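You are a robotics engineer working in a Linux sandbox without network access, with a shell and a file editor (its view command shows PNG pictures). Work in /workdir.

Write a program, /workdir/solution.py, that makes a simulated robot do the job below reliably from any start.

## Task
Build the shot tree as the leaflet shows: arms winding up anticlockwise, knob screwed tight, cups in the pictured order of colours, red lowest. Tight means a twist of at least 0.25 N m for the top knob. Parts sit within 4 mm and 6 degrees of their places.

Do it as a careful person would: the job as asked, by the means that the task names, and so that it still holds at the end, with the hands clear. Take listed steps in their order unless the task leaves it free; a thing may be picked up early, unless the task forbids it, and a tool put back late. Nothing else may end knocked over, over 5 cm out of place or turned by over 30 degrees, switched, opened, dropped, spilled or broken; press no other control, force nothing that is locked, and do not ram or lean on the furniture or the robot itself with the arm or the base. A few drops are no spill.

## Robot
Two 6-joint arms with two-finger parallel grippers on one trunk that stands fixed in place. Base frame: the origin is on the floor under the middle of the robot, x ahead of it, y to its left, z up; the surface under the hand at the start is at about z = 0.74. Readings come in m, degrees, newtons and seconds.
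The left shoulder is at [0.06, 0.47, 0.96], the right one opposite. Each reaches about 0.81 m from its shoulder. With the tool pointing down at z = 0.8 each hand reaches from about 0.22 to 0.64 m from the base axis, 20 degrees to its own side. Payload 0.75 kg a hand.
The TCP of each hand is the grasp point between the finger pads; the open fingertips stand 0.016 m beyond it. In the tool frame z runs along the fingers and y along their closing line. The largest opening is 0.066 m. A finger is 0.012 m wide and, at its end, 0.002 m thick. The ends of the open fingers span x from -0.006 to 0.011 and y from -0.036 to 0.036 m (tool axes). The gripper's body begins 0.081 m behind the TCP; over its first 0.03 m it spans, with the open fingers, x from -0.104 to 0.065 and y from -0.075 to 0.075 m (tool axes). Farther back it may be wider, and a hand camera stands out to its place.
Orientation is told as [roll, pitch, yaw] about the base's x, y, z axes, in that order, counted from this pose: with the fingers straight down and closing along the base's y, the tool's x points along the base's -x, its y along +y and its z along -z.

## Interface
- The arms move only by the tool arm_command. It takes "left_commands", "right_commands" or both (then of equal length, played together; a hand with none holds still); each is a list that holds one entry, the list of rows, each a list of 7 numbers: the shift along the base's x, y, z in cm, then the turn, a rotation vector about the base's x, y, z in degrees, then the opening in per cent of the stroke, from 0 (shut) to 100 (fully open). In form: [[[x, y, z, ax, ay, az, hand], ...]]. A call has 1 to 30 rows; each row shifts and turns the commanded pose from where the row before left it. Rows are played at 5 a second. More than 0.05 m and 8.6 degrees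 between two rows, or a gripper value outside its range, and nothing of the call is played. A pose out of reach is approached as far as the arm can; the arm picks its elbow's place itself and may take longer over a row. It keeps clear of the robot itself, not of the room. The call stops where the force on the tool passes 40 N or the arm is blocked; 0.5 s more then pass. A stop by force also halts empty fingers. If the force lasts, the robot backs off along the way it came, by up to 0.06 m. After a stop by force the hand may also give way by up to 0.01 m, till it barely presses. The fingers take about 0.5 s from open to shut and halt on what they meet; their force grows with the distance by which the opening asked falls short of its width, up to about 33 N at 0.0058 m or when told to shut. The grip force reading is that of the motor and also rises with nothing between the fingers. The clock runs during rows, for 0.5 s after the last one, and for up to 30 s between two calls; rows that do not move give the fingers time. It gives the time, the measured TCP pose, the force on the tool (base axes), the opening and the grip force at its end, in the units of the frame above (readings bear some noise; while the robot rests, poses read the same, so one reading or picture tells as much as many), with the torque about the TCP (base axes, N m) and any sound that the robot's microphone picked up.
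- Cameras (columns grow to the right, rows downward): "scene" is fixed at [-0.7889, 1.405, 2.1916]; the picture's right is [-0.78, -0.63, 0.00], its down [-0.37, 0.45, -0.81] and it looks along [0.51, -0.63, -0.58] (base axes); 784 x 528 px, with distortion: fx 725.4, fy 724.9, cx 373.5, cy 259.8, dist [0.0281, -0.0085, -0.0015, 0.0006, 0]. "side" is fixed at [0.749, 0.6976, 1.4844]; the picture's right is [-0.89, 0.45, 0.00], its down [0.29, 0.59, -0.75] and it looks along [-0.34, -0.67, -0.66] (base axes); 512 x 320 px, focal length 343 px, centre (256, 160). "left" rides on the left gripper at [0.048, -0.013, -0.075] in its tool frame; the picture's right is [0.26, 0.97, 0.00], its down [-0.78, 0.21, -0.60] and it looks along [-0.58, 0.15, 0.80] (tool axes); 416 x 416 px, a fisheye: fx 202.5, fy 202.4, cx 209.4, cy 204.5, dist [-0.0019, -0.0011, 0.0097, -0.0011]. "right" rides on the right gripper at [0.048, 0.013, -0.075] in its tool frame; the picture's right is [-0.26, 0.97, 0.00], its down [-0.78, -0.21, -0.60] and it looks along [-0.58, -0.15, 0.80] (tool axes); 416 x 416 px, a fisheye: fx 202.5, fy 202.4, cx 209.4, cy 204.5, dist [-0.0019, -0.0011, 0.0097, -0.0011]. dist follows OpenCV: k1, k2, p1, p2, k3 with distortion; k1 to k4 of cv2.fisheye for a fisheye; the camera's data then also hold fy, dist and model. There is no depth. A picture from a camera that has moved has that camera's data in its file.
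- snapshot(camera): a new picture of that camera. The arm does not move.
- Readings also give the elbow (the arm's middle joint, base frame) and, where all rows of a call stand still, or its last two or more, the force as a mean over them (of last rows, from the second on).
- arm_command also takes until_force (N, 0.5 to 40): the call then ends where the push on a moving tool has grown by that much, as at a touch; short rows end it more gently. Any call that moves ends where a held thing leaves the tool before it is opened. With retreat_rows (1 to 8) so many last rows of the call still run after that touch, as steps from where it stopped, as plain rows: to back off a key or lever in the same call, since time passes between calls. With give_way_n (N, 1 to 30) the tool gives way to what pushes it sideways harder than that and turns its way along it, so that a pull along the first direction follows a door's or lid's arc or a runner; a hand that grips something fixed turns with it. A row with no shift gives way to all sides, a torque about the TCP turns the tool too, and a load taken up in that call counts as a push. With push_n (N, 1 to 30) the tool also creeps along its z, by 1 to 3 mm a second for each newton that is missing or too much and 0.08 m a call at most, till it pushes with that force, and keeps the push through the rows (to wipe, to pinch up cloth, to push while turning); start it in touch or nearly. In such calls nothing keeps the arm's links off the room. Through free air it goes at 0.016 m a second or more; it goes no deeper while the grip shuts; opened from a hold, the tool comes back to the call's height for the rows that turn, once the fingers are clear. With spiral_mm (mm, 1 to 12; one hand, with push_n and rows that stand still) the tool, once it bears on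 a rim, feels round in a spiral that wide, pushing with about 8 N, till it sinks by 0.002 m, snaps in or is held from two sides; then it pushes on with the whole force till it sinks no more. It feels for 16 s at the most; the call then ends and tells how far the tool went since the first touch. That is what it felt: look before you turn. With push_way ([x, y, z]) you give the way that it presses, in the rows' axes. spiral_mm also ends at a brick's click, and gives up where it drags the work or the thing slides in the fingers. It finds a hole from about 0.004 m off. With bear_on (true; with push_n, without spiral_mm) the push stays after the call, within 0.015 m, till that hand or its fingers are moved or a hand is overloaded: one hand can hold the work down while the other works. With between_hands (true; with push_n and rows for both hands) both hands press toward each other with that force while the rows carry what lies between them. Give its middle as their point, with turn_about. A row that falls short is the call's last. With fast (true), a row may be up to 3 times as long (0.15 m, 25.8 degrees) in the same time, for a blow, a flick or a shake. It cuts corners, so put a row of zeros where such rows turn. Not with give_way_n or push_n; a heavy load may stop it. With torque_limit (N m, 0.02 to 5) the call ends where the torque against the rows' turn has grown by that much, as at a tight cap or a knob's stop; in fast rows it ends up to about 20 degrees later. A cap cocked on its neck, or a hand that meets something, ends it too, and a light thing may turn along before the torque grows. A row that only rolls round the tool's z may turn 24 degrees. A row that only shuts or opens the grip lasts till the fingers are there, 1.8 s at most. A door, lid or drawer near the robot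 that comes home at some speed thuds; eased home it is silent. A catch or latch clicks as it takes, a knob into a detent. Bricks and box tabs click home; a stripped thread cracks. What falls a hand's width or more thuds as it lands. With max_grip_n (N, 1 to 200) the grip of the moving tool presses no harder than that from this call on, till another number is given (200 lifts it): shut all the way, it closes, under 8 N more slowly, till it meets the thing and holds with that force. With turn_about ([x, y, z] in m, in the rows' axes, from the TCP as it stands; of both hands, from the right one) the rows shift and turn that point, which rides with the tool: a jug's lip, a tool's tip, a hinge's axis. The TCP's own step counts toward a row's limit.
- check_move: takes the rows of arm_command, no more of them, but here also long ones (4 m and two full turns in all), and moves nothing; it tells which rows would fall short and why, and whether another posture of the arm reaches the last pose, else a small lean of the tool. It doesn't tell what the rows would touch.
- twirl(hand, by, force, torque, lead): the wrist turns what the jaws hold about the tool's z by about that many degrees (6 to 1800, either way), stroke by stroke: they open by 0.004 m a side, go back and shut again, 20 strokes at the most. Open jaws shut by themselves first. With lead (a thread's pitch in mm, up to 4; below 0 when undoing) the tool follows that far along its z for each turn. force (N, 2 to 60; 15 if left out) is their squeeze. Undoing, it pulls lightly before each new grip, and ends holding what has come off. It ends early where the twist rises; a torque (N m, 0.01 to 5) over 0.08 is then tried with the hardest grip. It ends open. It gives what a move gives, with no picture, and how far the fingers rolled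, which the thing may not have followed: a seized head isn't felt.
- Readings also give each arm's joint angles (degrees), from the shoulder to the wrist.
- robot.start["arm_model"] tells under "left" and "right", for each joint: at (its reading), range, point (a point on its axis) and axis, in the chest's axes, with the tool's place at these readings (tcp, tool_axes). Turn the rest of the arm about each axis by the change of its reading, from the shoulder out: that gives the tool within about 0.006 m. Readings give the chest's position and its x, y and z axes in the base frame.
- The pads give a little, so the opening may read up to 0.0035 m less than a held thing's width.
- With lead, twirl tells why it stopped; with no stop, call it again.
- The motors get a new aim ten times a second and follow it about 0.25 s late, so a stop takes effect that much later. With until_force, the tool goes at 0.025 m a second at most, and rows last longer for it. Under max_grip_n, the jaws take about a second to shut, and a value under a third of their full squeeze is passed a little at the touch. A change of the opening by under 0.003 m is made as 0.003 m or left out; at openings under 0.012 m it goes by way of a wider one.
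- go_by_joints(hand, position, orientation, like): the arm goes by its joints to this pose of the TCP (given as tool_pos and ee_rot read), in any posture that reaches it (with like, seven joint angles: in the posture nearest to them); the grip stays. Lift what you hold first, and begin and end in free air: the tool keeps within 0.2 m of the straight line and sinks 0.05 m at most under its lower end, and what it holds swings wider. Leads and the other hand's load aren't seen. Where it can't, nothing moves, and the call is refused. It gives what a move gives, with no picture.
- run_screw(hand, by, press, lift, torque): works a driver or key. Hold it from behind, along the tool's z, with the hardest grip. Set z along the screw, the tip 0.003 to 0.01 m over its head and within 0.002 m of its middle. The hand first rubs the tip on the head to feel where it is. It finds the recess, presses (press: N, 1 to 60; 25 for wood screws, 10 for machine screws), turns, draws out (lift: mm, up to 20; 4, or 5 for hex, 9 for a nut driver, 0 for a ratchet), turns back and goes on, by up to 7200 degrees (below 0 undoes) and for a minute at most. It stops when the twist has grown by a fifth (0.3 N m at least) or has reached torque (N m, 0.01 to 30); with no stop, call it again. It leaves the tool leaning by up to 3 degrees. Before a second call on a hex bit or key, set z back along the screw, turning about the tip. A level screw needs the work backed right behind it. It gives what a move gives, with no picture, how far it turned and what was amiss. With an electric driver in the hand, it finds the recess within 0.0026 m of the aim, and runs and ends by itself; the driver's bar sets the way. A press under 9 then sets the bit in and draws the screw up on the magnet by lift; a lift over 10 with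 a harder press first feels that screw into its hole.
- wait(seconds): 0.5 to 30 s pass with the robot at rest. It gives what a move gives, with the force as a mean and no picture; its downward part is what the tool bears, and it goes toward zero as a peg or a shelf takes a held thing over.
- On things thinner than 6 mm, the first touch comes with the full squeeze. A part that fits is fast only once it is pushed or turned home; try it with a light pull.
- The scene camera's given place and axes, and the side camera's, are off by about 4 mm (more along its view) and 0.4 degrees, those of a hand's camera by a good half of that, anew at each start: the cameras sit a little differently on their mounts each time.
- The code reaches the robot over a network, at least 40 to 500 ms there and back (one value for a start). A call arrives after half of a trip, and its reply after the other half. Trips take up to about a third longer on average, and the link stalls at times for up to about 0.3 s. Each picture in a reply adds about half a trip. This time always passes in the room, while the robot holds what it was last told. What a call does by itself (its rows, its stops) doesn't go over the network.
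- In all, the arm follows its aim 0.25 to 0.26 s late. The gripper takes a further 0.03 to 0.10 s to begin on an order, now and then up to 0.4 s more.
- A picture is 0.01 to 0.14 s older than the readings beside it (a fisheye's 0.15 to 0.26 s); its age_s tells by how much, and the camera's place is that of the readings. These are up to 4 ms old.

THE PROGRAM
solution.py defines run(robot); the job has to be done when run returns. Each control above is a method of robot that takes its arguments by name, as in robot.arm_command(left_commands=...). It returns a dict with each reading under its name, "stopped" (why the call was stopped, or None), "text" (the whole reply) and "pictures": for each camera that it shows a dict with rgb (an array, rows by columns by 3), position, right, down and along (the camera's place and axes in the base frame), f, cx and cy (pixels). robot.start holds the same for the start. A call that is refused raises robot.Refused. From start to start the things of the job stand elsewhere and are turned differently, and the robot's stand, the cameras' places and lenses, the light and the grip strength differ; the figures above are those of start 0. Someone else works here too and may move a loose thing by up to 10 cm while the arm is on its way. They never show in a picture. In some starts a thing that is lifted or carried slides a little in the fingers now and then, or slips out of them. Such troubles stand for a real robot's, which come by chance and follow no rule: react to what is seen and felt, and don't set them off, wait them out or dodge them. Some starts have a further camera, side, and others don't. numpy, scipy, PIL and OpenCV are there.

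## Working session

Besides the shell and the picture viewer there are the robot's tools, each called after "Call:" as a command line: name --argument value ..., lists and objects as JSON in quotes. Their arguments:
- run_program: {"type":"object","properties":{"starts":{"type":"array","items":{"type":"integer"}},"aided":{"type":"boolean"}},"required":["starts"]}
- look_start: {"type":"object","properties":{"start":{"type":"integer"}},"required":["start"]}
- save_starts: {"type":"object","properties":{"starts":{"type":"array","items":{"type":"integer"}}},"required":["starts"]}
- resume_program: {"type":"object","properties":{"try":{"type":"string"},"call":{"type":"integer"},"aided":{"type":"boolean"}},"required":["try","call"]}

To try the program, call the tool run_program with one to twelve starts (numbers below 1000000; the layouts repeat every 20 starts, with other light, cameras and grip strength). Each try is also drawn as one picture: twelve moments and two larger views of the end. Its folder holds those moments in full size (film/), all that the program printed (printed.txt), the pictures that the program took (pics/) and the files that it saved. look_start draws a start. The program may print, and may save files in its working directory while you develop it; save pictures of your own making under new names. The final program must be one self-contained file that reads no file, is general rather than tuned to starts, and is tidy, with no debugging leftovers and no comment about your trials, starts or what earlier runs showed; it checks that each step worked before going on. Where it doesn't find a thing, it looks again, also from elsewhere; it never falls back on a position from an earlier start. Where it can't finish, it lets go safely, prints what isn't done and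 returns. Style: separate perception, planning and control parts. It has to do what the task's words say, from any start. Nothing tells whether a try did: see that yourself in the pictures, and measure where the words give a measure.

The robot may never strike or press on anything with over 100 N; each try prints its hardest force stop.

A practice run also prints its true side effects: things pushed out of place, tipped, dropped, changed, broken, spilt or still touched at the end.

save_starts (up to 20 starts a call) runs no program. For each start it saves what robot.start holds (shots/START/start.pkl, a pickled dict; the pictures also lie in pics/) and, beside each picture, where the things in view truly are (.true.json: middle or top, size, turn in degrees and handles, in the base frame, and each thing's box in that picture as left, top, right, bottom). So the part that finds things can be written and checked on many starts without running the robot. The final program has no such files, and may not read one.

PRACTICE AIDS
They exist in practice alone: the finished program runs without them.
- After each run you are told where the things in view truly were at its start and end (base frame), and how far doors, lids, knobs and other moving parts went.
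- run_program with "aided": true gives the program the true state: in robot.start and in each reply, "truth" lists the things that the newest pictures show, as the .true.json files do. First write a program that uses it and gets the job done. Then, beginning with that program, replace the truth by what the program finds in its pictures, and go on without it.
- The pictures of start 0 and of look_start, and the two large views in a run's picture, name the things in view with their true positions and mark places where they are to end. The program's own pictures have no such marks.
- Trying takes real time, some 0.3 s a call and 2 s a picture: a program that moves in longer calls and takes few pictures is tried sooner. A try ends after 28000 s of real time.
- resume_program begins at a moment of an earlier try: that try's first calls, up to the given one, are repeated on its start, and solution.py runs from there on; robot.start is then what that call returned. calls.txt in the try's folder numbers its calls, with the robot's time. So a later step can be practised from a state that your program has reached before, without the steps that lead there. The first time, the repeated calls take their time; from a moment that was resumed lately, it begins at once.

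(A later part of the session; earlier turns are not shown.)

```bash
cd /workdir; cat src/d_control.py src/e_handling.py
```

```text
# ======================================================================================================
# Control
# ======================================================================================================

JOINT_SAG = np.array([0, 2.3, 1.3, 7, 7, 0]) * DEG  # per metre of gravity lever
JOINT_FRICTION = np.array([0.16, 0.5, 0.4, 0.16, 0.27, 0.25]) * DEG
LOADED_FRICTION = np.array([0, 1.15, 0, 0, 0, 0]) * DEG  # per metre of gravity lever
ROW_SHIFT, ROW_TURN, ROWS_PER_CALL = 0.049, 8.5 * DEG, 30


def tool_reading(side, reply):
    R = Rotation.from_euler("xyz", reply[side + "_ee_rot"], degrees=True).as_matrix() @ FINGERS_DOWN
    return pose(R, np.array(reply[side + "_tool_pos"]) - TABLE_HEIGHT * UP)


def last_ways(start, path):
    """For each row of a path, the way in which each joint has last moved."""
    ways, last = [np.zeros(6)], start
    for q in path:
        moving = np.abs(q - last) > 0.04 * DEG
        ways.append(np.where(moving, np.sign(q - last), ways[-1]))
        last = np.where(moving, q, last)
    return np.array(ways[1:])


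class Limb:
    """One robot arm. It follows paths of joint readings and makes up for the joints' sag and friction."""

    def __init__(self, robot, side):
        self.robot, self.side = robot, side
        self.take(robot.start)
        self.command = self.q - self.sag(self.q)
        self.opening = STROKE
        self.miss = 0.0  # how far from its aim the tool came to rest

    def take(self, reply):
        self.q = inverse(self.side, tool_reading(self.side, reply))
        self.width = reply[self.side + "_grip_width"]
        trace("force", self, np.array(reply[self.side + "_ft_force"]))
        self.torque = np.array(reply[self.side + "_ft_torque"])
        self.stopped = reply.get("stopped")

    def twist(self):
        """Torque about an upright axis, as the last joint feels it, which the arm's friction spoils least."""
        axis = forward(self.side, self.q)[2][:3, 2]
        return self.torque @ axis / axis[2]

    def sag(self, q):
        return JOINT_SAG * gravity_levers(self.side, q)

    def play(self, commands, openings=None, **options):
        """Sends one row for each joint command, or several where the step is too long for one."""
        openings = np.broadcast_to(self.opening if openings is None else openings, len(commands))
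        poses = forward(self.side, np.vstack([self.command, commands]))[2]
        rows = []
        for before, after, opening in zip(poses, poses[1:], openings):
            shift = after[:3, 3] - before[:3, 3]
            turn = Rotation.from_matrix(after[:3, :3] @ before[:3, :3].T).as_rotvec()
            n = int(max(np.linalg.norm(shift) / ROW_SHIFT, np.linalg.norm(turn) / ROW_TURN)) + 1
            rows += [np.r_[shift * 100 / n, turn / DEG / n, 100 * min(opening / STROKE, 1)].tolist()] * n
        self.command, self.opening = commands[-1], float(openings[-1])
        for first in range(0, len(rows), ROWS_PER_CALL):
            call = {self.side + "_commands": [rows[first:first + ROWS_PER_CALL]]}
            self.take(self.robot.arm_command(**call, **options))
            if self.stopped:
                self.command = self.q - self.sag(self.q)
                break

    def follow(self, path, openings=None, touching=False, ways=None, **options):
        """Goes through joint readings, one a row, and comes to rest at the last."""
        levers = gravity_levers(self.side, path)
        plain = path - JOINT_SAG * levers
        ways = last_ways(self.q, path) if ways is None else ways
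        commands = plain + ways * (JOINT_FRICTION + LOADED_FRICTION * np.abs(levers))
        if openings is not None:
            openings = np.pad(np.broadcast_to(openings, len(path)), (0, 2), mode="edge")
        self.play(np.vstack([commands, commands[-1], plain[-1]]), openings, **options)
        self.miss = apart(*forward(self.side, np.array([self.q, path[-1]]))[2])[0]
        if not touching and not self.stopped:  # a long miss is no error of the model to be made up for
            self.command = self.command + 0.004 / max(self.miss, 0.008) * (self.q - path[-1])

    def travel(self, waypoints, opening=None):
        """Goes straight in joint space from one waypoint to the next, easing in and out of each."""
        path, ways, start = [], [], self.q
        for end in waypoints:
            tools = forward(self.side, np.linspace(start, end, 9))[2]
            length = np.linalg.norm(np.diff(tools[:, :3, 3], axis=0), axis=1).sum()
            rows = int(max(length / 0.03, np.abs(end - start).max() / (6 * DEG))) + 2
            path.append(start + np.outer(eased(rows), end - start))
            # A joint that barely moves is shaken free of its friction by the others.
            ways += [np.clip((end - start) / (2.5 * DEG), -1, 1)] * rows
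            start = end
        self.follow(np.vstack(path), opening, ways=np.array(ways))

    def grip(self, opening, squeeze=None):
        options = {} if squeeze is None else {"max_grip_n": squeeze}
        self.play(np.array([self.command] * 2), opening, **options)


# ======================================================================================================
# Handling: looking, picking and placing, each checked by sight
# ======================================================================================================

HELD_UP = 0.013  # a hand that ends this far from its aim has met something
SQUEEZE = {"arm": 200, "cup": 9, "knob": 200}  # N; 200 is the hardest grip
JUST_GRASPED = spread((1.2, 0.8, 1.2), (1.5, 2.5, 2))  # in the tool's frame


class Hands:
    """Both robot arms with their cameras, working on the map."""

    def __init__(self, robot):
        self.robot = robot
        self.limbs = {side: Limb(robot, side) for side in SIDES}
        self.world = Map({side: invert(tool_reading(side, robot.start)) @ camera_reading(robot.start["pictures"][side])
                          for side in SIDES})
        self.planner = Planner(self.world)
        self.active = "right"  # the other arm is parked

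    def held(self, side):
        return next((body for body in self.world.bodies if body.holder == side), None)

    def load(self, side):
        """Balls in the tool's frame that cover the part in a hand, or None."""
        body = self.held(side)
        return body and np.c_[moved(body.local, balls_of(body.shape)[:, :3]), balls_of(body.shape)[:, 3]]

    def picture(self, side):
        limb, picture = self.limbs[side], self.robot.snapshot(camera=side)["pictures"][side]
        return View(side, picture, self.world.mounts[side], limb.q, limb.width)

    def look(self, side):
        """Corrects the map by a new picture; loose parts that are gone from their places count as lost."""
        view = self.picture(side)
        for body in self.world.observe(view):
            body.lost = body in self.world.loose() or body.shape is CUP and body.holder not in SIDES
        trace("look", view)
        return view

    def check_tree(self):
        """Makes sure that the last picture showed the tree where the map has it."""
        tree = self.world.bodies[0]
        parts = [body for body in self.world.bodies if tree in (body, body.holder)]
        if 2 * sum(part.missed for part in parts) > sum(part.seen for part in parts):
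            tree.lost = True
            raise Trouble("the tree is not where it was")

    def arrived(self, side):
        """Notes the end of a move, and makes sure that it was not stopped and that the hand has not lost its part."""
        limb, body = self.limbs[side], self.held(side)
        self.world.move(side, limb.q)
        if body:
            self.world.loosen(body, spread(0.15, 0.25))
            if limb.width < 0.02:
                body.holder, body.local, body.lost = None, flat_pose(*self.world.pose(body)[:2, 3]), True
                raise Trouble(f"the {body.name} slipped out of the {side} hand")
        if limb.stopped:
            raise Trouble(f"the {side} arm was stopped: {limb.stopped}")

    def travel(self, side, q, opening=None):
        """Goes to a posture by a free way, once the other arm is parked."""
        if side != self.active:
            self.travel(self.active, mirrored(self.active, PARK))
            self.active = side
        limb, room = self.limbs[side], self.planner.room(side, [self.held(side)])
        limb.travel(room.route(limb.q, q, max(limb.width, opening or 0), self.load(side)), opening)
        self.arrived(side)
        trace("travel", side, limb.q - q)

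    def trace_path(self, side, tools, **options):
        """Follows tool poses, one a row."""
        limb = self.limbs[side]
        path = self.world.readings(side, tools)
        if np.abs(np.diff(np.vstack([limb.q, path]), axis=0)).max() > 40 * DEG:
            raise Trouble(f"the {side} wrist cannot follow")
        limb.follow(path, **options)
        self.arrived(side)
        trace("path", side, tools[-1])

    def glide(self, side, T, pace=0.012, turn_pace=4 * DEG, **options):
        """Takes the tool straight to a pose."""
        start = self.world.tool(side)
        distance, angle = apart(start, T)
        self.trace_path(side, between(start, T, eased(int(max(distance / pace, angle / turn_pace)) + 1)), **options)

    def tool_for(self, body, T):
        return T @ invert(body.local)

    def align(self, side, aim, tolerance, tries=4):
        """Looks and corrects until the tool is at aim(). tolerance: level distance, height and angle."""
        for left in range(tries, -1, -1):
            if self.limbs[side].miss > HELD_UP:
                raise Trouble(f"the {side} hand is held up")
            self.look(side)
            now, wanted = self.world.tool(side), aim()
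            off = moved(now, PINCH[None])[0] - moved(wanted, PINCH[None])[0]
            error = np.array([np.hypot(*off[:2]), abs(off[2]), apart(now, wanted)[1]])
            trace("align", error)
            if (error < tolerance).all() or not left:
                return (error / tolerance).max()
            self.glide(side, wanted)

    def rise(self, side, height=LIFT):
        self.glide(side, raised(self.world.tool(side), height))

    def rise_if_free(self, side, height=LIFT):
        """Rises by a height, or less if the hand or its part would come up against something."""
        tools = raised(self.world.tool(side), np.linspace(0, height, 12))
        room = self.planner.room(side, [self.held(side)])
        gaps = room.gaps(self.world.readings(side, tools), self.limbs[side].width, self.load(side))[0]
        closing_in = gaps[1:] < min(gaps[0] - 0.004, CLOSE_MARGIN)
        self.glide(side, tools[np.argmax(np.r_[closing_in, True])])

    def reach(self, body, side, grasp, lift=LIFT, place=None):
        """Brings the open fingers round a part, or round the pose place() that the part is near to."""
        world = self.world
        trace("step", "reach", body.name, side, grasp)

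        def aim():
            if body.lost:
                raise Trouble(f"the {body.name} is not where it was")
            return (place() if place else world.pose(body)) @ grasp["tool"]

        planned = aim()
        self.travel(side, world.readings(side, raised(planned, lift)), opening_for(grasp["width"]))
        self.look(side)
        if body.holder is None:
            body.lost |= not body.seen
        else:
            self.check_tree()
        shift = apart(planned, aim())[0]
        room = self.planner.room(side, [body])
        if shift > 0.015 or shift > 0.003 and np.isinf(room.rate(aim()[None], self.limbs[side].width, lift)[0]):
            raise Trouble(f"the {body.name} has shifted")
        self.glide(side, aim())
        if self.align(side, aim, (0.0015, 0.002, 3 * DEG), 3) > 2.5:
            raise Trouble(f"cannot get the fingers round the {body.name}")

    def pick(self, body, side, grasp):
        world, limb = self.world, self.limbs[side]
        self.reach(body, side, grasp)
        limb.grip(0, SQUEEZE[body.shape.name])
        trace("grip", limb.width, grasp["width"])
        if abs(limb.width + 0.001 - grasp["width"]) > 0.005:
            world.loosen(body, world.shove(body))
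            raise Trouble(f"missed the {body.name}")
        local = invert(world.tool(side)) @ world.pose(body)
        local[1, 3] -= moved(local @ grasp["tool"], PINCH[None])[0, 1]
        to_part = adjoint(invert(pose(p=-PINCH) @ local))
        world.put(body, local, to_part @ JUST_GRASPED @ to_part.T, side)
        self.rise_if_free(side)

    def look_at_load(self, side):
        view, body = self.look(side), self.held(side)
        if not body.seen:
            find_in_hand(self.world, view, body)

    def carry(self, body, side, T):
        """Takes a held part to a pose in free air, and sees how it lies in the hand before and after."""
        self.look_at_load(side)
        q = self.world.readings(side, self.tool_for(body, T))
        if not ((q > JOINT_MIN - 3 * DEG) & (q < JOINT_MAX + 3 * DEG)).all():
            raise Trouble(f"the {body.name} has slid too far in the fingers")
        self.travel(side, q)
        self.look_at_load(side)

    def carry_to_tree(self, body, side, T):
        self.carry(body, side, T)
        self.check_tree()
        if not body.seen:
            raise Trouble(f"cannot make out the {body.name} in the hand")

    def set_down(self, body, side, tool):
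        """Lowers a held part onto something. A cup then slides up in the fingers, which shows in their opening."""
        width = self.limbs[side].width
        self.glide(side, tool, pace=0.003, touching=True)
        if body.shape is CUP:
            slid = (width - self.limbs[side].width) / 2 * CUP_HEIGHT / (CUP_RIM - CUP_FOOT)
            body.local = body.local @ flat_pose(0, 0, 0, slid)
            self.world.loosen(body, spread(1 + 0.2 * abs(slid) / MM, 1.5))

    def let_go(self, body, side, local, doubt, holder=None):
        limb = self.limbs[side]
        limb.grip(opening_for(limb.width))
        self.world.move(side, limb.q)
        self.world.put(body, local, doubt, holder)

    def put_down(self, body, side, T):
        """Sets a held part on the table."""
        trace("step", "put down", body.name, side, T[:3, 3])
        self.carry(body, side, raised(T, LIFT))
        self.glide(side, self.tool_for(body, raised(T, 0.004)))
        self.look(side)
        self.set_down(body, side, self.tool_for(body, raised(T, -0.001)))
        at = self.world.pose(body)
        if tilt_of(T) < 0.1:
            self.let_go(body, side, flat_pose(*at[:2, 3], yaw_of(at)), ON_TABLE)
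        else:
            self.let_go(body, side, at, spread(4, 6))
        self.rise(side)
        self.look(side)
        body.lost |= not body.seen

    def shift(self, body, leg):
        self.pick(body, leg.side, leg.grasp)
        self.put_down(body, leg.side, leg.pose)
        self.find_lost()

    def bring(self, body, grasps, goal):
        """Gets a part into a hand that can take it to a goal, by way of the table if need be. Gives that move."""
        for stops in range(3):
            move = self.planner.direct(body, grasps, goal)
            if move.cost > EASY * (1 + stops):
                leg = self.planner.relay(body, grasps, goal)
                trace("step", "relay", move.cost, leg.cost)
                if leg.cost + 2 < move.cost:
                    self.shift(body, leg)
                    continue
            if move.side:
                self.pick(body, move.side, move.grasp)
                return move
            break
        raise Trouble(f"no way to take the {body.name} to its place")

    def view_from_above(self, point, distance, steepness, count):
        """Yields views of a point from different directions, with the arm at work if it can."""
        taken = []
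        for side in sorted(SIDES, key=lambda s: s != self.active):
            for q, azimuth in zip(*self.planner.viewpoints(side, point, distance, steepness)):
                if len(taken) < count and all(abs(wrap(azimuth - other)) > 50 * DEG for other in taken):
                    taken.append(azimuth)
                    self.travel(side, q, STROKE)
                    yield self.look(side)

    def look_around(self, point):
        """Yields views, first of the table near a point and then of all of it."""
        yield from self.view_from_above(point, 0.3, 65 * DEG, 3)
        for side in sorted(SIDES, key=lambda s: s != self.active):
            for q in SURVEY:
                self.travel(side, mirrored(side, q), STROKE)
                yield self.look(side)

    def find_lost(self):
        """Searches for the parts other than the tree that count as lost."""
        for body in self.world.bodies[1:]:
            if body.lost:
                trace("step", "search", body.name)
                views = []
                for view in self.look_around(self.world.pose(body)[:3, 3]):
                    views.append(view)
                    if len(views) > 1 and find_again(self.world, views[-3:], body):
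                        self.planner.extent.include(body)
                        break
                else:
                    raise Trouble(f"cannot find the {body.name}")

    def free_hands(self):
        """After trouble: puts down what a hand still holds and lifts the hand clear."""
        side = self.active
        limb, body = self.limbs[side], self.held(side)
        if body is None and limb.opening == 0:
            limb.grip(opening_for(max(limb.width, 0.035)))
        self.world.move(side, limb.q)
        if limb.miss > HELD_UP or self.planner.room(side).clearance(limb.q[None], limb.width)[0] < 0.015:
            self.rise_if_free(side, 0.04)
        if body:
            self.look_at_load(side)
            T = self.planner.way_down(body, side, np.array((invert(body.local), limb.width, 0), Grasp))
            if T is None:
                raise Trouble(f"nowhere to put the {body.name} down")
            self.put_down(body, side, T)

    def withdraw(self):
        """Leaves both hands empty and parked, as far as that can be done."""
        limb = self.limbs[self.active]
        for _ in range(3):
            try:
                self.free_hands()
                return self.travel(self.active, mirrored(self.active, PARK))
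            except (Trouble, self.robot.Refused) as trouble:
                print("While withdrawing:", trouble)
        limb.grip(opening_for(limb.width))
```

```bash
cd /workdir; cat src/f_job.py
```

```text
# ======================================================================================================
# The job
# ======================================================================================================

OVER_STUD = STUD_TOP + 0.022
HIGHEST_HANGING = 0.135  # an arm that sticks higher up is pushed down to here by the next one
ON_STUD, KNOB_HOME = 0.2093, FIRST_SEAT + 8 * RING_HEIGHT  # the knob's bottom at both ends of the thread
# Heights of a part's bottom where it meets the top, is pushed to and counts as on; the turn that it is given there.
Entry = namedtuple("Entry", "top aim past turn")
ONTO_POST = Entry(POST_TOP, POST_SHOULDER - 0.006, POST_SHOULDER - 0.0025, 0.0)
ONTO_STUD = Entry(STUD_TOP, ON_STUD - 0.001, STUD_TOP - 0.002, 55 * DEG)
SEATED, CLAMPED = spread((0.25, 0.25, 0.5), (0.6, 1.5, 2)), spread(0.25, (0.15, 0.15, 1))
TIGHT = 0.55  # N m as read, which leaves room for the joints' friction over the 0.25 N m that are asked for
# A weaker grip slips over the knurl before that; each ridge is a new try with all the twist that it can give.
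LEAST_SLIP, SLIPPING_TURN = 0.32, 0.75 * TURN
LAST_STRETCH = 0.002
MOST_STEPS, MOST_TRIES = 70, 8


class Job:
    def __init__(self, robot):
        self.hands = Hands(robot)
        self.world, self.planner = self.hands.world, self.hands.planner
        self.tree = self.knob = None
        self.arms, self.cups, self.stack = [], [], []
        self.tight = False
        self.cleared = Counter()

    def on_post(self, height, yaw=0.0):
        return self.world.pose(self.tree) @ flat_pose(0, 0, yaw, height)

    def in_tree(self, body):
        return invert(self.world.pose(self.tree)) @ self.world.pose(body)

    def jolted(self, shift, turn):
        """The tree has been touched, so it and its arms may have moved by some mm and degrees."""
        self.world.loosen(self.tree, spread((shift, shift, 0), (0, 0, turn)))
        for arm in self.stack if not self.tight else ():
            self.world.loosen(arm, spread((0, 0, shift / 4), turn))

    # ---- Getting to know the robot and the table ----

    def survey(self):
        hands, world = self.hands, self.world
        for side, limb in hands.limbs.items():
            start = forward(side, limb.q)[2]
            up = inverse(side, raised(start, max(0.31 - start[2, 3], 0)))
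            limb.travel([up] if side == "right" else [up, mirrored(side, PARK)])
        views = []
        for side, limb in hands.limbs.items():
            for q in SURVEY:
                limb.travel([mirrored(side, q)])
                views.append(hands.picture(side))
            if side == "right":
                limb.travel([PARK])
        hands.active = "left"
        calibrate_roughly(world, views)
        rough = world.doubt.copy()
        find_parts(world, views)
        for view in views:
            world.observe(view)
        self.tree, self.knob = world.bodies[0], world.bodies[-1]
        self.arms = [body for body in world.bodies if body.shape is ARM]
        self.cups = sorted((b for b in world.bodies if b.shape is CUP), key=lambda b: COLOUR_ORDER.index(b.colour))
        for body in world.bodies:
            self.planner.extent.include(body)
        world.move("right", hands.limbs["right"].q)
        if self.tree.lost:
            raise Trouble("cannot find the base with the post")
        close = self.sight_post()
        world.doubt = rough
        for body in world.bodies:
            if not body.lost:
                world.put(body, flat_pose(*body.local[:2, 3], yaw_of(body.local)), ON_TABLE)
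        for view in views + close:
            world.observe(view)
        for side, limb in hands.limbs.items():
            world.move(side, limb.q)
        hands.find_lost()
        turn = flat_pose(0, 0, self.planner.tree_turn(self.tree, self.cups))
        world.put(self.tree, self.tree.local @ turn, spread((1, 1, 0.1), (0.05, 0.05, 0.7)))
        trace("step", "tree", self.tree.local[:2, 3] * 1000, yaw_of(self.tree.local) / DEG)

    def sight_post(self):
        """Looks at the post from close by until it is plain how its facets are turned. Gives these views."""
        views = []
        for distance, steepness in ((0.13, 45), (0.12, 60), (0.14, 30)):
            for view in self.hands.view_from_above(self.on_post(0.185)[:3, 3], distance, steepness * DEG, 3):
                views.append(view)
                yaw = post_yaw(views, self.tree)
                if yaw is not None and len(views) > 1:
                    self.tree.local = flat_pose(*self.tree.local[:2, 3], yaw)
                    return views
        raise Trouble("cannot make out the post's facets")

    def find_tree(self):
        hands = self.hands
        views = list(hands.view_from_above(self.on_post(0.1)[:3, 3], 0.3, 65 * DEG, 3))
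        if not find_tree(self.world, views):
            raise Trouble("cannot find the tree")
        if all(arm.hanging for arm in self.stack):
            self.sight_post()
            self.world.put(self.tree, self.tree.local, spread((2, 2, 0.1), (0.05, 0.05, 1)))
        hands.look(hands.active)
        trace("step", "tree now", self.tree.local[:2, 3] * 1000, yaw_of(self.tree.local) / DEG)

    def recover(self):
        """Empties the hands, finds what is lost and takes fallen parts off their heads."""
        self.hands.free_hands()
        if self.tree.lost:
            self.find_tree()
        self.hands.find_lost()
        for body in self.world.loose():
            if tilt_of(body.local) > 135 * DEG and (move := self.planner.overturning(body)).side:
                self.hands.shift(body, move)

    def task_for(self, body):
        """The grasps with which a part can be set in its place, and that place."""
        if body.shape is ARM:
            level = len(self.stack)
            lowest = max(seat(level)[2, 3], 0.165)
            return THREADING_GRASPS, Goal(self.on_post(lowest, level * FACET)[None], OVER_STUD - lowest)
        if body.shape is KNOB:
            return SCREWING_GRASPS, Goal(all_round(self.on_post(ON_STUD)), KNOB_LIFT, clockwise(ONTO_STUD.turn))
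        level = self.cups.index(body)
        arm = self.stack[level].local if level < len(self.stack) else seat(level)
        return GRASPS["cup"], Goal(all_round(self.on_post(0) @ arm @ IN_DISH), CUP_LIFT)

    def remoteness(self, body):
        """Level distance from the post's axis to a part."""
        balls = balls_of(body.shape)
        return (np.linalg.norm(moved(self.in_tree(body), balls[:, :3])[:, :2], axis=1) - balls[:, 3]).min()

    def roofed(self, body, level):
        """Whether the arm of a level would be in the way of lifting a part."""
        balls = balls_of(body.shape)
        points = moved(raised(self.in_tree(body), np.linspace(0, LIFT + 0.02, 8)), balls[:, :3])
        return (Drums([(ARM, seat(level))]).distance(points) - balls[:, 3]).min() < 0.008

    def clear_away(self, body):
        """Takes a part to a place on the table where it is out of the way and easy to get at."""
        self.cleared[body] += 1
        leg = self.planner.relay(body, *self.task_for(body))
        if leg.side is None:
            raise Trouble(f"no way to clear the {body.name} away")
        self.hands.shift(body, leg)

    def uncover(self, body):
        for blocker in self.planner.blockers(body):
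            if self.cleared[blocker] < 3:
                self.clear_away(blocker)

    def make_room(self):
        """Clears away the parts that the tree would grow into or shut in."""
        for body in self.world.loose():
            too_near = body.shape is not ARM and self.remoteness(body) < CROWN
            if self.cleared[body] < 3 and (too_near or self.planner.shut_in(body)):
                self.uncover(body)
                self.clear_away(body)

    def fetch(self, body):
        self.uncover(body)
        return self.hands.bring(body, *self.task_for(body))

    def slip_on(self, body, side, yaw, entry):
        """Works a held part down over the post or the stud, with a wobble that grows from try to try."""
        hands = self.hands
        trace("step", "thread", len(self.stack))

        def aim(height, off=np.eye(4)):
            return hands.tool_for(body, self.on_post(height, yaw) @ off)

        hands.carry_to_tree(body, side, self.on_post(OVER_STUD, yaw))
        for attempt in range(6):
            hands.glide(side, aim(entry.top + 0.003), pace=0.008)
            hands.align(side, lambda: aim(entry.top + 0.003), (0.0008, 0.0025, 0.8 * DEG))
            hands.check_tree()
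            turns = entry.turn * eased(4 + 2 * attempt + int(entry.turn / (4.5 * DEG)))
            steps = [(height, 0) for height in np.linspace(entry.top, entry.aim, 6)] + [(entry.aim, t) for t in turns]
            sizes = np.sin(np.linspace(0, np.pi, len(steps))) * attempt
            hands.trace_path(side, np.array([
                aim(height, flat_pose(0.5 * MM * size * np.cos(1.3 * k), 0.5 * MM * size * np.sin(1.3 * k),
                                      0.7 * DEG * size * np.sin(0.9 * k) - turn))
                for k, ((height, turn), size) in enumerate(zip(steps, sizes))]), touching=True)
            self.jolted(0.2, 0.2)
            hands.look(side)
            trace("step", "threaded?", attempt, to_twist(invert(flat_pose(0, 0, yaw)) @ self.in_tree(body)) / np.r_[[MM] * 3, [DEG] * 3])
            if self.in_tree(body)[2, 3] < entry.past:
                return
            hands.rise(side, 0.01)
        hands.rise(side, 0.03)
        raise Trouble(f"the {body.name} does not go on")

    # ---- Arms ----

    def mount_arm(self):
        """Puts the next arm on the post."""
        def effort(arm):
            direct, access = self.planner.direct(arm, *self.task_for(arm)), self.planner.access(arm)
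            urgency = 4 * self.roofed(arm, level) - 8 * min(self.remoteness(arm), 0.25)
            return min(direct.cost, 4 + access.cost) - urgency

        self.make_room()
        level = len(self.stack)
        arm = min((arm for arm in self.arms if arm not in self.stack), key=effort)
        for other in self.world.loose():
            if other is not arm and self.cleared[other] < 3 and self.roofed(other, level):
                self.clear_away(other)
        side = self.fetch(arm).side
        self.slip_on(arm, side, level * FACET, ONTO_POST)
        self.lower(arm, side, level)
        if not arm.hanging:
            for below in range(level + 1):
                self.straighten(below)

    def lower(self, arm, side, level):
        """Guides a threaded arm down as far as the hand can follow; from there it slides or later arms push it."""
        hands, limb = self.hands, self.hands.limbs[side]
        home = seat(level)[2, 3]

        def aim(height):
            return hands.tool_for(arm, raised(self.on_post(0, level * FACET), height))

        heights = np.linspace(ONTO_POST.aim - 0.005, home - 0.001, 40)
        q = self.world.readings(side, aim(heights))
        self.stack.append(arm)
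        gaps = self.planner.room(side, self.stack).clearance(q, opening_for(limb.width))
        free = within_limits(q) & (gaps > 0.003)
        lowest = heights[max(np.argmin(np.r_[free, False]) - 1, 0)]
        press, near_enough = (0.0015, 0.003) if free.all() else (0, 0.012)
        height, gained = self.in_tree(arm)[2, 3], 0.0
        try:
            for stage in range(1, 8):  # a stage is long only if the one before went well
                if tilt_of(self.in_tree(arm)) > 2.5 * DEG:
                    hands.glide(side, aim(height), touching=True)  # a cocked ring would jam
                goal = max(height - 0.016 - 3 * max(gained, 0), lowest - press * stage)
                hands.glide(side, aim(goal), pace=0.006, touching=True)
                hands.look(side)
                gained, height = height - self.in_tree(arm)[2, 3], self.in_tree(arm)[2, 3]
                trace("step", "seat", height - home, height - goal, tilt_of(self.in_tree(arm)) / DEG)
                if height < lowest + near_enough:
                    break
        finally:
            hands.let_go(arm, side, seat(level), SEATED, self.tree)
        left = min(height, max(home + 0.01, HIGHEST_HANGING)) - home
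        arm.hanging = left
        for below in self.stack:
            below.hanging = min(below.hanging, left) if left > 0.003 else 0.0
        hands.rise(side, OVER_STUD - height)
        self.jolted(0.4, 0.6)
        trace("step", "released at", height, left)

    def straighten(self, level):
        """Takes a seated arm to the middle of its play on the post, by shutting the fingers round its dish."""
        hands, arm = self.hands, self.stack[level]
        off = yaw_of(invert(seat(level)) @ arm.local)
        trace("step", "straight?", level, off / DEG, np.sqrt(self.world.doubt[arm.slot, arm.slot][5, 5]) / DEG)
        if abs(off) < 1.5 * DEG:
            return

        def place():
            return self.on_post(0) @ seat(level)

        cost, side, grasp, _ = self.planner.direct(arm, STRAIGHTENING_GRASPS, Goal(place()[None], CUP_LIFT), False)
        if cost > 4:
            return
        hands.reach(arm, side, grasp, CUP_LIFT, place)
        hands.limbs[side].grip(0, 4)
        hands.let_go(arm, side, seat(level), SEATED, self.tree)
        for above in self.stack[level + 1:]:
            above.local = flat_pose(0, 0, -off) @ above.local
            self.world.loosen(above, spread(0, (0, 0, 2)))
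        hands.rise(side, CUP_LIFT)
        self.jolted(0.3, 0.3)
        hands.look(side)
        trace("step", "straightened", np.array([yaw_of(invert(seat(k)) @ a.local) / DEG for k, a in enumerate(self.stack)]))

    # ---- Knob ----

    def start_knob(self):
        """Sets the knob over the stud. Let go of there, it sinks onto the start of the thread."""
        hands, knob = self.hands, self.knob
        self.tight = False
        _, side, _, planned = self.fetch(knob)
        self.slip_on(knob, side, yaw_of(invert(self.on_post(0)) @ planned), ONTO_STUD)
        hands.let_go(knob, side, flat_pose(0, 0, 0, ON_STUD), spread((0.2, 0.2, 1), 0.3), self.tree)
        hands.rise(side, KNOB_LIFT)

    def screw_knob(self):
        """Turns the knob down in strokes about the post until it is tight."""
        hands, knob = self.hands, self.knob
        arc, (_, side, grasp, _) = self.planner.stroke(knob)
        trace("step", "arc", arc / DEG)
        if side is None:
            raise Trouble("no hand can turn the knob")

        def aim(turn=0.0, press=0.0):
            return self.world.pose(knob) @ flat_pose(0, 0, -turn, -THREAD_PITCH * turn / TURN - press) @ grasp["tool"]

        hands.reach(knob, side, grasp, KNOB_LIFT)
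        limb, resists, tight, slipped = hands.limbs[side], False, False, 0.0
        for _ in range(int(10 * TURN / arc)):
            limb.grip(0, SQUEEZE["knob"])
            knob.lost = abs(limb.width - 2 * KNOB_RADIUS) > 0.004
            if knob.lost:
                raise Trouble("the knob is not on the stud")
            if resists or knob.local[2, 3] < KNOB_HOME + LAST_STRETCH:
                turn, twist, slips = self.tighten(side, aim, arc)
                slipped += slips * turn
                resists, tight = slips or twist > TIGHT / 2, twist > TIGHT or slipped > SLIPPING_TURN
            else:
                path = np.array([aim(turn, 0.001) for turn in arc * eased(int(arc / (5 * DEG)))])
                limb.follow(self.world.readings(side, path), touching=True, torque_limit=0.15)
                turn, resists = arc, bool(limb.stopped)
                trace("step", "stroke", limb.stopped, limb.twist(), limb.width)
            limb.grip(opening_for(2 * KNOB_RADIUS))
            self.world.move(side, limb.q)
            knob.local[2, 3] = max(knob.local[2, 3] - THREAD_PITCH * turn / TURN, KNOB_HOME)
            self.world.loosen(knob, spread((0, 0, 0.25), 0))
            self.jolted(0.5, 0.4)
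            hands.glide(side, aim(), turn_pace=7 * DEG)
            hands.align(side, aim, (0.0012, 0.002, 3 * DEG), 0 if tight else 3)
            trace("step", "knob at", knob.local[2, 3] * 1000, "tree", self.tree.local[:2, 3] * 1000, yaw_of(self.tree.local) / DEG, "top arm", to_twist(self.stack[-1].local @ invert(seat(7)))[3:] / DEG)
            if tight:
                break
        hands.rise(side, KNOB_LIFT)
        if not tight or knob.local[2, 3] > KNOB_HOME + 0.003:
            raise Trouble("the knob is not down and tight")
        self.tight = True
        for level, arm in enumerate(self.stack):  # they drooped in their play and are now pressed flat
            self.world.put(arm, flat_pose(0, 0, yaw_of(arm.local), seat(level)[2, 3]), CLAMPED, self.tree)
            arm.hanging = 0.0

    def tighten(self, side, aim, arc):
        """Turns the gripped knob in small steps. Gives the turn, the last twist and whether the fingers slipped."""
        limb = self.hands.limbs[side]
        turn, twists, widths = 0.0, [0.0], [limb.width]
        while turn < arc and np.mean(twists[-2:]) <= TIGHT:
            turn += np.interp(twists[-1], (0.2, 0.4), (8, 3)) * DEG
            self.hands.glide(side, aim(turn, 0.004), touching=True)  # pressing down keeps the base from walking
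            twists.append(limb.twist())
            widths.append(limb.width)
            if np.linalg.norm((self.world.tool(side) - aim(turn))[:2, 3]) > 0.005:
                self.jolted(4, 3)
                break
        trace("step", "twists", np.array(twists[1:]), turn / DEG, np.ptp(widths) * 1000)
        return turn, np.mean(twists[-2:]), max(twists) > LEAST_SLIP and np.ptp(widths) > 0.0006

    # ---- Cups ----

    def in_dish(self, level):
        """Pose of a level's cup, from its place in the dish."""
        return invert(self.world.pose(self.stack[level]) @ IN_DISH) @ self.world.pose(self.cups[level])

    def is_set(self, level):
        cup, off = self.cups[level], self.in_dish(level)
        return not cup.lost and np.hypot(*off[:2, 3]) < 0.0035 and abs(off[2, 3]) < 0.003 and tilt_of(off) < 5 * DEG

    def set_cup(self, level):
        hands, cup, arm = self.hands, self.cups[level], self.stack[level]
        _, side, _, planned = self.fetch(cup)
        place = IN_DISH @ flat_pose(0, 0, yaw_of(invert(self.world.pose(arm)) @ planned))

        def aim(height):
            return hands.tool_for(cup, self.world.pose(arm) @ raised(place, height))

        over_rim = DISH_HEIGHT - DISH_FLOOR + 0.005
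        hands.carry_to_tree(cup, side, self.world.pose(arm) @ raised(place, CUP_LIFT))
        for _ in range(4):
            hands.glide(side, aim(over_rim), pace=0.008)
            hands.align(side, lambda: aim(over_rim), (0.001, 0.0025, 1.5 * DEG))
            hands.set_down(cup, side, aim(-0.001))
            self.jolted(0.1, 0.1)
            hands.look(side)
            off = self.in_dish(level)
            trace("step", "cup in?", off[:3, 3] * 1000, tilt_of(off) / DEG)
            if off[2, 3] + CUP_FOOT * tilt_of(off) < 0.006:
                break
        else:
            hands.rise(side, CUP_LIFT)
            raise Trouble(f"the {cup.name} does not go into its dish")
        hands.let_go(cup, side, place, spread((1.2, 1.2, 0.7), 1), arm)
        hands.rise(side, CUP_LIFT)
        hands.look(side)
        cup.lost |= not cup.seen
        trace("step", "cup set", self.in_dish(level)[:3, 3] * 1000, tilt_of(self.in_dish(level)) / DEG)

    # ---- The whole ----

    def to_do(self):
        """The steps that are still open, in their order, each with what it is to bring about."""
        steps = [(f"arm {level + 1} on the post", self.mount_arm) for level in range(len(self.stack), 8)]
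        if self.knob.holder is not self.tree:
            steps.append(("knob on the stud", self.start_knob))
        if self.knob.holder is not self.tree or not self.tight:
            steps.append(("knob tight", self.screw_knob))
        return steps + [(f"{cup.name} in its dish", partial(self.set_cup, level)) for level, cup in enumerate(self.cups)
                        if level >= len(self.stack) or not self.is_set(level)]

    def inspect(self):
        """Looks at the whole tree once more, and gives the steps that turn out to be open."""
        list(self.hands.view_from_above(self.on_post(0.12)[:3, 3], 0.3, 55 * DEG, 2))
        trace("step", "final", np.array([yaw_of(invert(seat(k)) @ a.local) / DEG for k, a in enumerate(self.stack)]), np.array([np.hypot(*self.in_dish(k)[:2, 3]) * 1000 for k in range(8)]))
        return self.to_do()

    def build(self):
        hands, before, in_vain = self.hands, np.inf, 0
        self.survey()
        for _ in range(MOST_STEPS):
            steps = self.to_do() or self.inspect()
            before, in_vain = len(steps), 0 if len(steps) < before else in_vain + 1
            if not steps or in_vain >= MOST_TRIES:
                break
            try:
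                self.recover()
                for _, step in self.to_do()[:1]:
                    trace("step", "=====", _)
                    step()
            except Trouble as trouble:
                trace("step", "TROUBLE", trouble)
                print("Setback:", trouble)
                self.planner.shunned[hands.active].append(self.world.tool(hands.active))


def run(robot):
    job = Job(robot)
    trace("job", job)
    try:
        job.build()
    except (Trouble, robot.Refused) as trouble:
        print("Stopping:", trouble)
    job.hands.withdraw()
    undone = [name for name, _ in job.to_do()] if job.knob else ["the whole tree"]
    print("Not done: " + ", ".join(undone) if undone else "The shot tree is built.")
```

```bash
cd /workdir; sed -n 1,380p src/b_perception.py
```

```text
# ======================================================================================================
# Perception: pictures
# ======================================================================================================

# Middle and half width of each colour's hues, in degrees.
HUES = {"red": (359, 10), "orange": (19, 10), "gold": (44, 17), "yellow": (53, 10), "green": (118, 25),
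        "teal": (178, 18), "blue": (226, 16), "purple": (268, 18), "pink": (332, 14)}
WORK_AREA = np.array([(0.2, -0.62), (0.86, 0.62)])


def camera_reading(picture):
    u, _, v = np.linalg.svd(np.array([picture["right"], picture["down"], picture["along"]], float).T)
    return pose(u @ v, np.array(picture["position"]) - TABLE_HEIGHT * UP)


def ramp(value, start, end):
    return np.clip((value - start) / (end - start), 0, 1)


def sample(image, pixels):
    """Values of an image at pixels[..., 2]; zero outside it."""
    flat = np.asarray(pixels, np.float32).reshape(len(pixels), -1, 2)
    values = cv2.remap(image, flat, None, cv2.INTER_LINEAR, borderValue=0)
    return values.reshape(pixels.shape[:-1] + image.shape[2:])


def on_level(origin, directions, height):
    """Where rays meet a level plane; rays that miss it end far away."""
    return origin + directions * ((height - origin[2]) / np.minimum(directions[..., 2:], -0.01))


def in_work_area(points, margin=0.0):
    return ((points[..., :2] > WORK_AREA[0] - margin) & (points[..., :2] < WORK_AREA[1] + margin)).all(-1)


class View:
    """A picture of a hand's fisheye camera, with the joint readings and the opening that go with it."""

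    def __init__(self, side, picture, mount, q, opening):
        self.side, self.q = side, q
        self.focal = np.array([picture["f"], picture["fy"]])
        self.middle = np.array([picture["cx"], picture["cy"]])
        self.bend = np.r_[picture["dist"][::-1], 1]
        self.read = self.camera = forward(side, q)[2] @ mount  # the map corrects the camera's pose
        self.size = picture["rgb"].shape[:2]
        self.clear = self.unhidden(invert(mount), opening)
        light = (picture["rgb"] / np.float32(255)) ** 2.2
        self.light = light / self.table_colour(light)
        self.tone = self.light ** (1 / 2.2)
        self.hsv = cv2.cvtColor(cv2.GaussianBlur(self.tone, (0, 0), 0.6), cv2.COLOR_RGB2HSV)
        dx, dy = (cv2.Sobel(self.tone, cv2.CV_32F, *order, scale=1 / 8) for order in ((1, 0), (0, 1)))
        self.slopes = np.dstack([(dx * dx).mean(2), 2 * (dx * dy).mean(2), (dy * dy).mean(2)])
        self.likenesses = {}

    def distorted(self, angle):
        return angle * np.polyval(self.bend, angle ** 2)

    def project(self, points):
        """Pixels of points given in the camera's frame."""
        off_axis = np.hypot(points[..., 0], points[..., 1]) + 1e-12
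        scale = self.distorted(np.arctan2(off_axis, points[..., 2])) / off_axis
        return self.middle + self.focal * points[..., :2] * scale[..., None]

    def rays(self, pixels):
        flat = (pixels - self.middle) / self.focal
        off_axis = np.linalg.norm(flat, axis=-1, keepdims=True) + 1e-12
        angles = np.linspace(0, 1.55, 200)
        angle = np.interp(off_axis, self.distorted(angles), angles)
        return np.concatenate([flat * np.sin(angle) / off_axis, np.cos(angle)], -1)

    def unhidden(self, from_tool, opening):
        """Mask of the pixels inside the lens's circle that the hand itself does not cover."""
        mask = np.zeros(self.size, np.uint8)
        cv2.circle(mask, tuple(int(c) for c in self.middle), int(1.13 * self.focal[0]), 1, -1)
        mask[int(self.middle[1] + 0.88 * self.focal[1]):] = 0
        for piece, sign in itertools.product(FINGER_OUTLINE, (1, -1)):
            piece = (piece + (0, opening / 2, 0)) * (1, sign, 1)
            self.paint(mask, moved(from_tool, np.linspace(piece[:, None], piece[None], 7).reshape(-1, 3)), 0)
        return cv2.erode(mask, np.ones((7, 7), np.uint8), borderValue=0).astype(np.float32)

    def paint(self, mask, points, value):
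        cv2.fillConvexPoly(mask, cv2.convexHull(self.project(points).round().astype(np.int32)), value)

    def table_colour(self, light):
        rows, columns = np.nonzero(self.clear[::4, ::4])
        spots = on_level(self.read[:3, 3], self.rays(4.0 * np.c_[columns, rows]) @ self.read[:3, :3].T, 0)
        colours = light[::4, ::4][rows, columns]
        on_table = in_work_area(spots, -0.08)
        colours = colours[on_table] if on_table.sum() > 200 else colours
        low, high = np.percentile(colours.min(1), (50, 90))
        return np.median(colours[(colours.min(1) >= low) & (colours.min(1) <= high)], 0) + np.float32(1e-3)

    def likeness(self, colour):
        """For each pixel, from 0 to 1, how much it looks like a part of that colour."""
        if colour not in self.likenesses:
            hue, saturation, value = np.moveaxis(self.hsv, 2, 0)
            if colour == "dark":
                like = ramp(value, 0.62, 0.42) * ramp(saturation * value, 0.2, 0.12)
            else:
                middle, width = HUES[colour]
                like = ramp(np.abs(wrap(hue - middle, 360)), width + 3, width - 3)
                like = like * ramp(saturation, 0.15, 0.35) * ramp(value, 0.08, 0.16)
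                if colour == "gold":
                    like = np.maximum(like, ramp(value, 1.15, 1.25))
            self.likenesses[colour] = like.astype(np.float32)
        return self.likenesses[colour]


# ======================================================================================================
# Perception: fitting a part's edges to a picture
# ======================================================================================================

# points and normals in the part's frame; outer tells the outline from creases.
Edges = namedtuple("Edges", "points normals outer")
# information and evidence: normal equations of the twist; quality: share of the outline that was found.
Fit = namedtuple("Fit", "twist information evidence quality surprise")


def along_edges(starts, ends, eye, step):
    """Points a given angle apart on a chain of straight edges, with normals square to the line of sight."""
    lengths = np.linalg.norm(unit(starts - eye) - unit(ends - eye), axis=1) + 1e-9
    reached = np.r_[0, np.cumsum(lengths)]
    places = np.arange(step / 2, reached[-1], step)
    k = np.searchsorted(reached, places) - 1
    near, far = np.linalg.norm(starts[k] - eye, axis=1), np.linalg.norm(ends[k] - eye, axis=1)
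    share = (places - reached[k]) / lengths[k]
    points = starts[k] + (ends - starts)[k] * (share * near / (share * near + (1 - share) * far))[:, None]
    return points, unit(np.cross((ends - starts)[k], points - eye))


def edges_of(shape, eye, step):
    """The edges of a part that show from an eye in its frame."""
    def rim(piece):
        rays = unit(piece - eye)
        axis = unit(rays.mean(0))
        right = unit(np.cross(axis, (0.3, 0.5, 0.8)))
        flat = rays @ np.c_[right, np.cross(axis, right)] / np.maximum(rays @ axis, 1e-3)[:, None]
        corners = piece[cv2.convexHull((1000 * flat).astype(np.float32), returnPoints=False)[:, 0]]
        return corners, np.roll(corners, -1, 0)

    def depth(points, loop):
        return -(unit(points - eye) @ unit(np.cross(loop[1] - loop[0], loop[0] - eye)).T).max(1)

    found = []
    loops = [(layer, rim(piece)) for layer, pieces in enumerate(shape.layers) for piece in pieces]
    for layer, loop in loops:
        points, normals = along_edges(*loop, eye, step)
        keep = np.ones(len(points), bool)
        for other_layer, other in loops:
            if other is not loop and other_layer >= layer:
                keep &= depth(points, other) < -step / 2
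        found.append((points[keep], normals[keep], np.ones(keep.sum(), bool)))
    mouths = [rim(mouth) for mouth in shape.hole]
    for loop, other in zip(mouths, mouths[::-1]):
        points, normals = along_edges(*loop, eye, step)
        keep = depth(points, other) > step / 2
        found.append((points[keep], -normals[keep], np.ones(keep.sum(), bool)))
    facing = (unit(eye - shape.creases[:, :1]) * shape.creases[:, 2:]).sum(2).min(1) > 0.09
    if facing.any() and np.linalg.norm(shape.creases[:, 0] - eye, axis=1).min() < 0.2:
        points, normals = along_edges(shape.creases[facing, 0], shape.creases[facing, 1], eye, step)
        found.append((points, normals, np.zeros(len(points), bool)))
    return Edges(*map(np.concatenate, zip(*found)))


def project_edges(view, T, edges):
    """Pixels and normals of edges for a pose T in the camera's frame, and the pixels' change with its twist."""
    points = moved(T, edges.points)
    pixels = view.project(points)
    by_shift = np.stack([view.project(points + 1e-5 * axis) - pixels for axis in T[:3, :3].T], 2) / 1e-5
    normals = unit((by_shift @ edges.normals[:, :, None])[..., 0])
    return pixels, normals, np.concatenate([by_shift, np.cross(edges.points[:, None], by_shift)], 2)


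def search_pose(view, T, edges, likeness, doubt):
    """The twist, within a covariance, that lays the edges best on the picture, by ever closer sampling."""
    some = slice(None, None, len(edges.points) // 120 + 1)
    edges = Edges(*(field[some] for field in edges))
    pixels, normals, change = project_edges(view, T, edges)
    across = (normals[:, :, None] * change).sum(1)
    products = np.c_[normals[:, 0] ** 2, normals.prod(1), normals[:, 1] ** 2]
    random = np.random.default_rng(0)
    stiffness = np.linalg.inv(doubt)
    middle, scatter = np.zeros(6), doubt
    for _ in range(6):
        blur = np.sqrt(((across @ scatter) * across).sum(1).mean())
        if blur < 0.7:
            break
        twists = middle + random.standard_normal((300, 6)) @ np.linalg.cholesky(scatter).T
        twists[0] = middle
        tried = pixels + np.moveaxis(change @ twists.T, 2, 0)
        reach = np.clip(0.6 * blur, 1.5, 5) * normals
        step = sample(likeness, tried - reach) - sample(likeness, tried + reach)
        slope = np.sqrt(np.maximum((sample(view.slopes, tried) * products).sum(2), 0))
        score = (step * edges.outer + np.minimum(slope / 0.07, 1)).mean(1)
        score -= 0.008 * ((twists @ stiffness) * twists).sum(1)
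        best = twists[np.argsort(-score)[:20]]
        middle, scatter = best[:10].mean(0), np.cov(best.T) + 0.03 * scatter
    return middle


def find_edges(view, pixels, normals, outer, likeness, reach):
    """Offsets along the normals to the likeliest edge in the picture, and how plain each one is (0 to 1)."""
    offsets = np.arange(-reach - 1.5, reach + 1.6, 0.5)
    lines = pixels[:, None] + normals[:, None] * offsets[:, None]
    aside = 0.8 * (normals[:, ::-1] * (1, -1))[:, None]
    light = (sample(view.light, lines + aside) + sample(view.light, lines - aside)) / 2
    slope = np.linalg.norm(light[:, 1:-3] + light[:, :-4] - light[:, 3:-1] - light[:, 4:], axis=2)
    before, peak, after = slope[:, :-2], slope[:, 1:-1], slope[:, 2:]
    tone, like = light ** (1 / 2.2), sample(likeness, lines)
    plain = ramp(np.linalg.norm(tone[:, :-6] - tone[:, 6:], axis=2), 0.04, 0.25) * (peak >= before) * (peak > after)
    expected = 1 + 0.6 * outer[:, None] * (like[:, :-6] - like[:, 6:])
    k = np.argmax(plain * expected * np.exp(-0.5 * (offsets[3:-3] / reach) ** 2), 1)
    before, peak, after, plain = (a[np.arange(len(k)), k] for a in (before, peak, after, plain))
    return offsets[3:-3][k] + 0.25 * (before - after) / np.minimum(before - 2 * peak + after, -1e-6), plain


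def fit_pose(view, T, edges, likeness, doubt):
    """Fits the twist of a part whose pose T in the camera's frame is known up to a covariance."""
    twist = np.r_[search_pose(view, T, edges, likeness, doubt), 0]  # the last entry widens the outline
    stiffness = np.diag(np.r_[np.zeros(6), 1 / 0.3 ** 2])
    stiffness[:6, :6] = np.linalg.inv(doubt)
    for reach in (3.0, 2.0, 1.5):
        pixels, normals, change = project_edges(view, T @ from_twist(twist[:6]), edges)
        offsets, plain = find_edges(view, pixels, normals, edges.outer, likeness, reach)
        A = np.c_[(normals[:, :, None] * change).sum(1), edges.outer]
        target = offsets + A[:, :6] @ twist[:6]
        for _ in range(4):
            miss = target - A @ twist
            weighted = A.T * plain / (1 + (3 * miss / reach) ** 2) ** 2 / 0.45 ** 2
            twist = np.linalg.solve(weighted @ A + stiffness, weighted @ target)
    H, b = weighted @ A, weighted @ target
    widening = H[:6, 6] / (H[6, 6] + stiffness[6, 6])
    quality = np.mean(((np.abs(miss) < 1) & (plain > 0.3))[edges.outer])
    return Fit(twist[:6], H[:6, :6] - np.outer(widening, H[6, :6]), b[:6] - widening * b[6], quality,
               twist @ stiffness @ twist)


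# ======================================================================================================
# Perception: the map
# ======================================================================================================

# What sets a robot arm's true pose apart from its readings: joint offsets, joint flex per lever, the twist of
# its stand, a slack that changes with the posture and the twist of its camera.
OFFSETS, FLEX, STAND, SLACK, MOUNT = range(5)
CALIBRATION_DOUBT = [np.eye(6) * (3 * DEG) ** 2, np.diag((np.array([0.01, 2, 2, 7, 7, 0.01]) * DEG) ** 2),
                     spread(6, 0.1), spread(1.0, 0.25), spread(2.5, 0.25)]
MOST_BODIES = 18


class Body:
    """A part on the map. Its pose is kept in the frame of its holder: None, a side's hand or the tree."""

    def __init__(self, shape, colour, number):
        self.shape, self.colour = shape, colour
        self.slot = slice(60 + 6 * number, 66 + 6 * number)
        self.name = f"{colour} {shape.name}" if shape is CUP else shape.name
        self.holder, self.local = None, np.eye(4)
        self.lost = self.seen = self.missed = False
        self.hanging = 0.0  # how far above its seat an arm on the post may still be

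    def astray(self):
        """Whether the part is lost, or what it stands on."""
        return self.lost or isinstance(self.holder, Body) and self.holder.astray()


class Drums:
    """The cylinders that fill some parts, for tests of what they hide and of what touches them."""

    def __init__(self, placed):
        rows = [np.r_[moved(T, np.array([[x, 0, (bottom + top) / 2]]))[0], T[:3, 2], (top - bottom) / 2, radius, bore]
                for shape, T in placed for x, bottom, top, radius, bore in shape.drums]
        rows = np.reshape(rows, (-1, 9))
        self.middle, self.axis = rows[:, :3], rows[:, 3:6]
        self.half, self.radius, self.bore = rows[:, 6:].T

    def split(self, points):
        offset = points[..., None, :] - self.middle
        along = (offset * self.axis).sum(-1)
        return along, offset - along[..., None] * self.axis

    def hide(self, points, eye, margin):
        (start, off_start), (end, off_end) = self.split(points), self.split(eye)
        rise, run = end - start + 1e-9, off_end - off_start
        first, last = np.sort(np.clip([(-self.half - start) / rise, (self.half - start) / rise], 0, 1), 0)
        nearest = np.clip(-(off_start * run).sum(-1) / ((run * run).sum(-1) + 1e-12), first, last)
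        entering, passing, leaving = (np.linalg.norm(off_start + t[..., None] * run, axis=-1)
                                      for t in (first, nearest, last))
        through_bore = np.maximum(entering, leaving) < self.bore - margin
        return ((last > first) & (passing < self.radius + margin) & ~through_bore).any(1)

    def distance(self, points, limit=0.08):
        """From each point to the nearest drum, up to a limit; below zero inside one."""
        flat = points.reshape(-1, 3)
        result = np.full(len(flat), limit)
        bounds = np.hypot(self.half, self.radius) + limit
        squared = (flat ** 2).sum(1)[:, None] + (self.middle ** 2).sum(1) - flat @ (2 * self.middle.T)
        point, drum = np.nonzero(squared < bounds ** 2)
        along = ((flat[point] - self.middle[drum]) * self.axis[drum]).sum(1)
        out = np.sqrt(np.maximum(squared[point, drum] - along ** 2, 0)) - self.radius[drum]
        above = np.abs(along) - self.half[drum]
        gap = np.hypot(np.maximum(out, 0), np.maximum(above, 0)) + np.minimum(np.maximum(out, above), 0)
        np.minimum.at(result, point, gap)
        return result.reshape(points.shape[:-1])


class Map:
    """A Kalman filter over the calibration of both robot arms and the poses of all parts."""

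    def __init__(self, mounts):
        self.mounts = mounts
        self.calibration = {side: np.zeros((5, 6)) for side in SIDES}
        self.posture = {side: np.zeros(6) for side in SIDES}
        self.bodies = []
        self.doubt = np.zeros((60 + 6 * MOST_BODIES,) * 2)
        for side, (term, doubt) in itertools.product(SIDES, enumerate(CALIBRATION_DOUBT)):
            self.doubt[self.slot(side, term), self.slot(side, term)] = doubt

    @staticmethod
    def slot(side, term):
        first = 15 * (SIDES[side] + 1) + 6 * term
        return slice(first, first + 6)

    def true_joints(self, side, q):
        terms = self.calibration[side]
        return q + terms[OFFSETS] + terms[FLEX] * gravity_levers(side, q)

    def tool(self, side, q=None):
        """True pose of the tool at joint readings q, by default at the present ones."""
        terms = self.calibration[side]
        nominal = forward(side, self.true_joints(side, self.posture[side] if q is None else q))[2]
        return from_twist(terms[STAND]) @ nominal @ from_twist(terms[SLACK])

    def camera(self, side, q=None):
        return self.tool(side, q) @ self.mounts[side] @ from_twist(self.calibration[side][MOUNT])

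    def readings(self, side, T):
        """Joint readings at which the tool truly has the poses T."""
        terms = self.calibration[side]
        q = inverse(side, invert(from_twist(terms[STAND])) @ T @ invert(from_twist(terms[SLACK]))) - terms[OFFSETS]
        return q - terms[FLEX] * gravity_levers(side, q)

    def pose(self, body):
        if body.holder is None:
            return body.local
        return (self.tool(body.holder) if body.holder in SIDES else self.pose(body.holder)) @ body.local

    def placed(self, without=()):
        """Shapes and poses of the parts; an arm that may hang anywhere on the post comes several times."""
        return [(body.shape, raised(self.pose(body), height)) for body in self.bodies if body not in without
                for height in np.linspace(0, body.hanging, int(np.ceil(body.hanging / 0.016)) + 1)]

    def drums(self, without=()):
        return Drums(self.placed(without))

    def loose(self):
        """The parts that lie on the table."""
        return [body for body in self.bodies if body.holder is None and body.shape is not TREE]

    def add(self, shape, colour):
        self.bodies.append(Body(shape, colour, len(self.bodies)))
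        return self.bodies[-1]

    def put(self, body, local, doubt, holder=None):
        """Starts a part's estimate afresh."""
        body.holder, body.local, body.lost = holder, local, False
        self.doubt[body.slot] = self.doubt[:, body.slot] = 0
        self.loosen(body, doubt)

    def loosen(self, body, doubt):
        self.doubt[body.slot, body.slot] += doubt

    def move(self, side, q):
        """The arm has come to new joint readings: what is known of its slack fades with the way gone."""
        way = np.abs(q - self.posture[side]).max()
        kept, slot = np.exp(-way / (70 * DEG)) * (0.98 if way > 0.05 * DEG else 1), self.slot(side, SLACK)
        self.posture[side] = q
        self.calibration[side][SLACK] *= kept
        self.doubt[slot] *= kept
```

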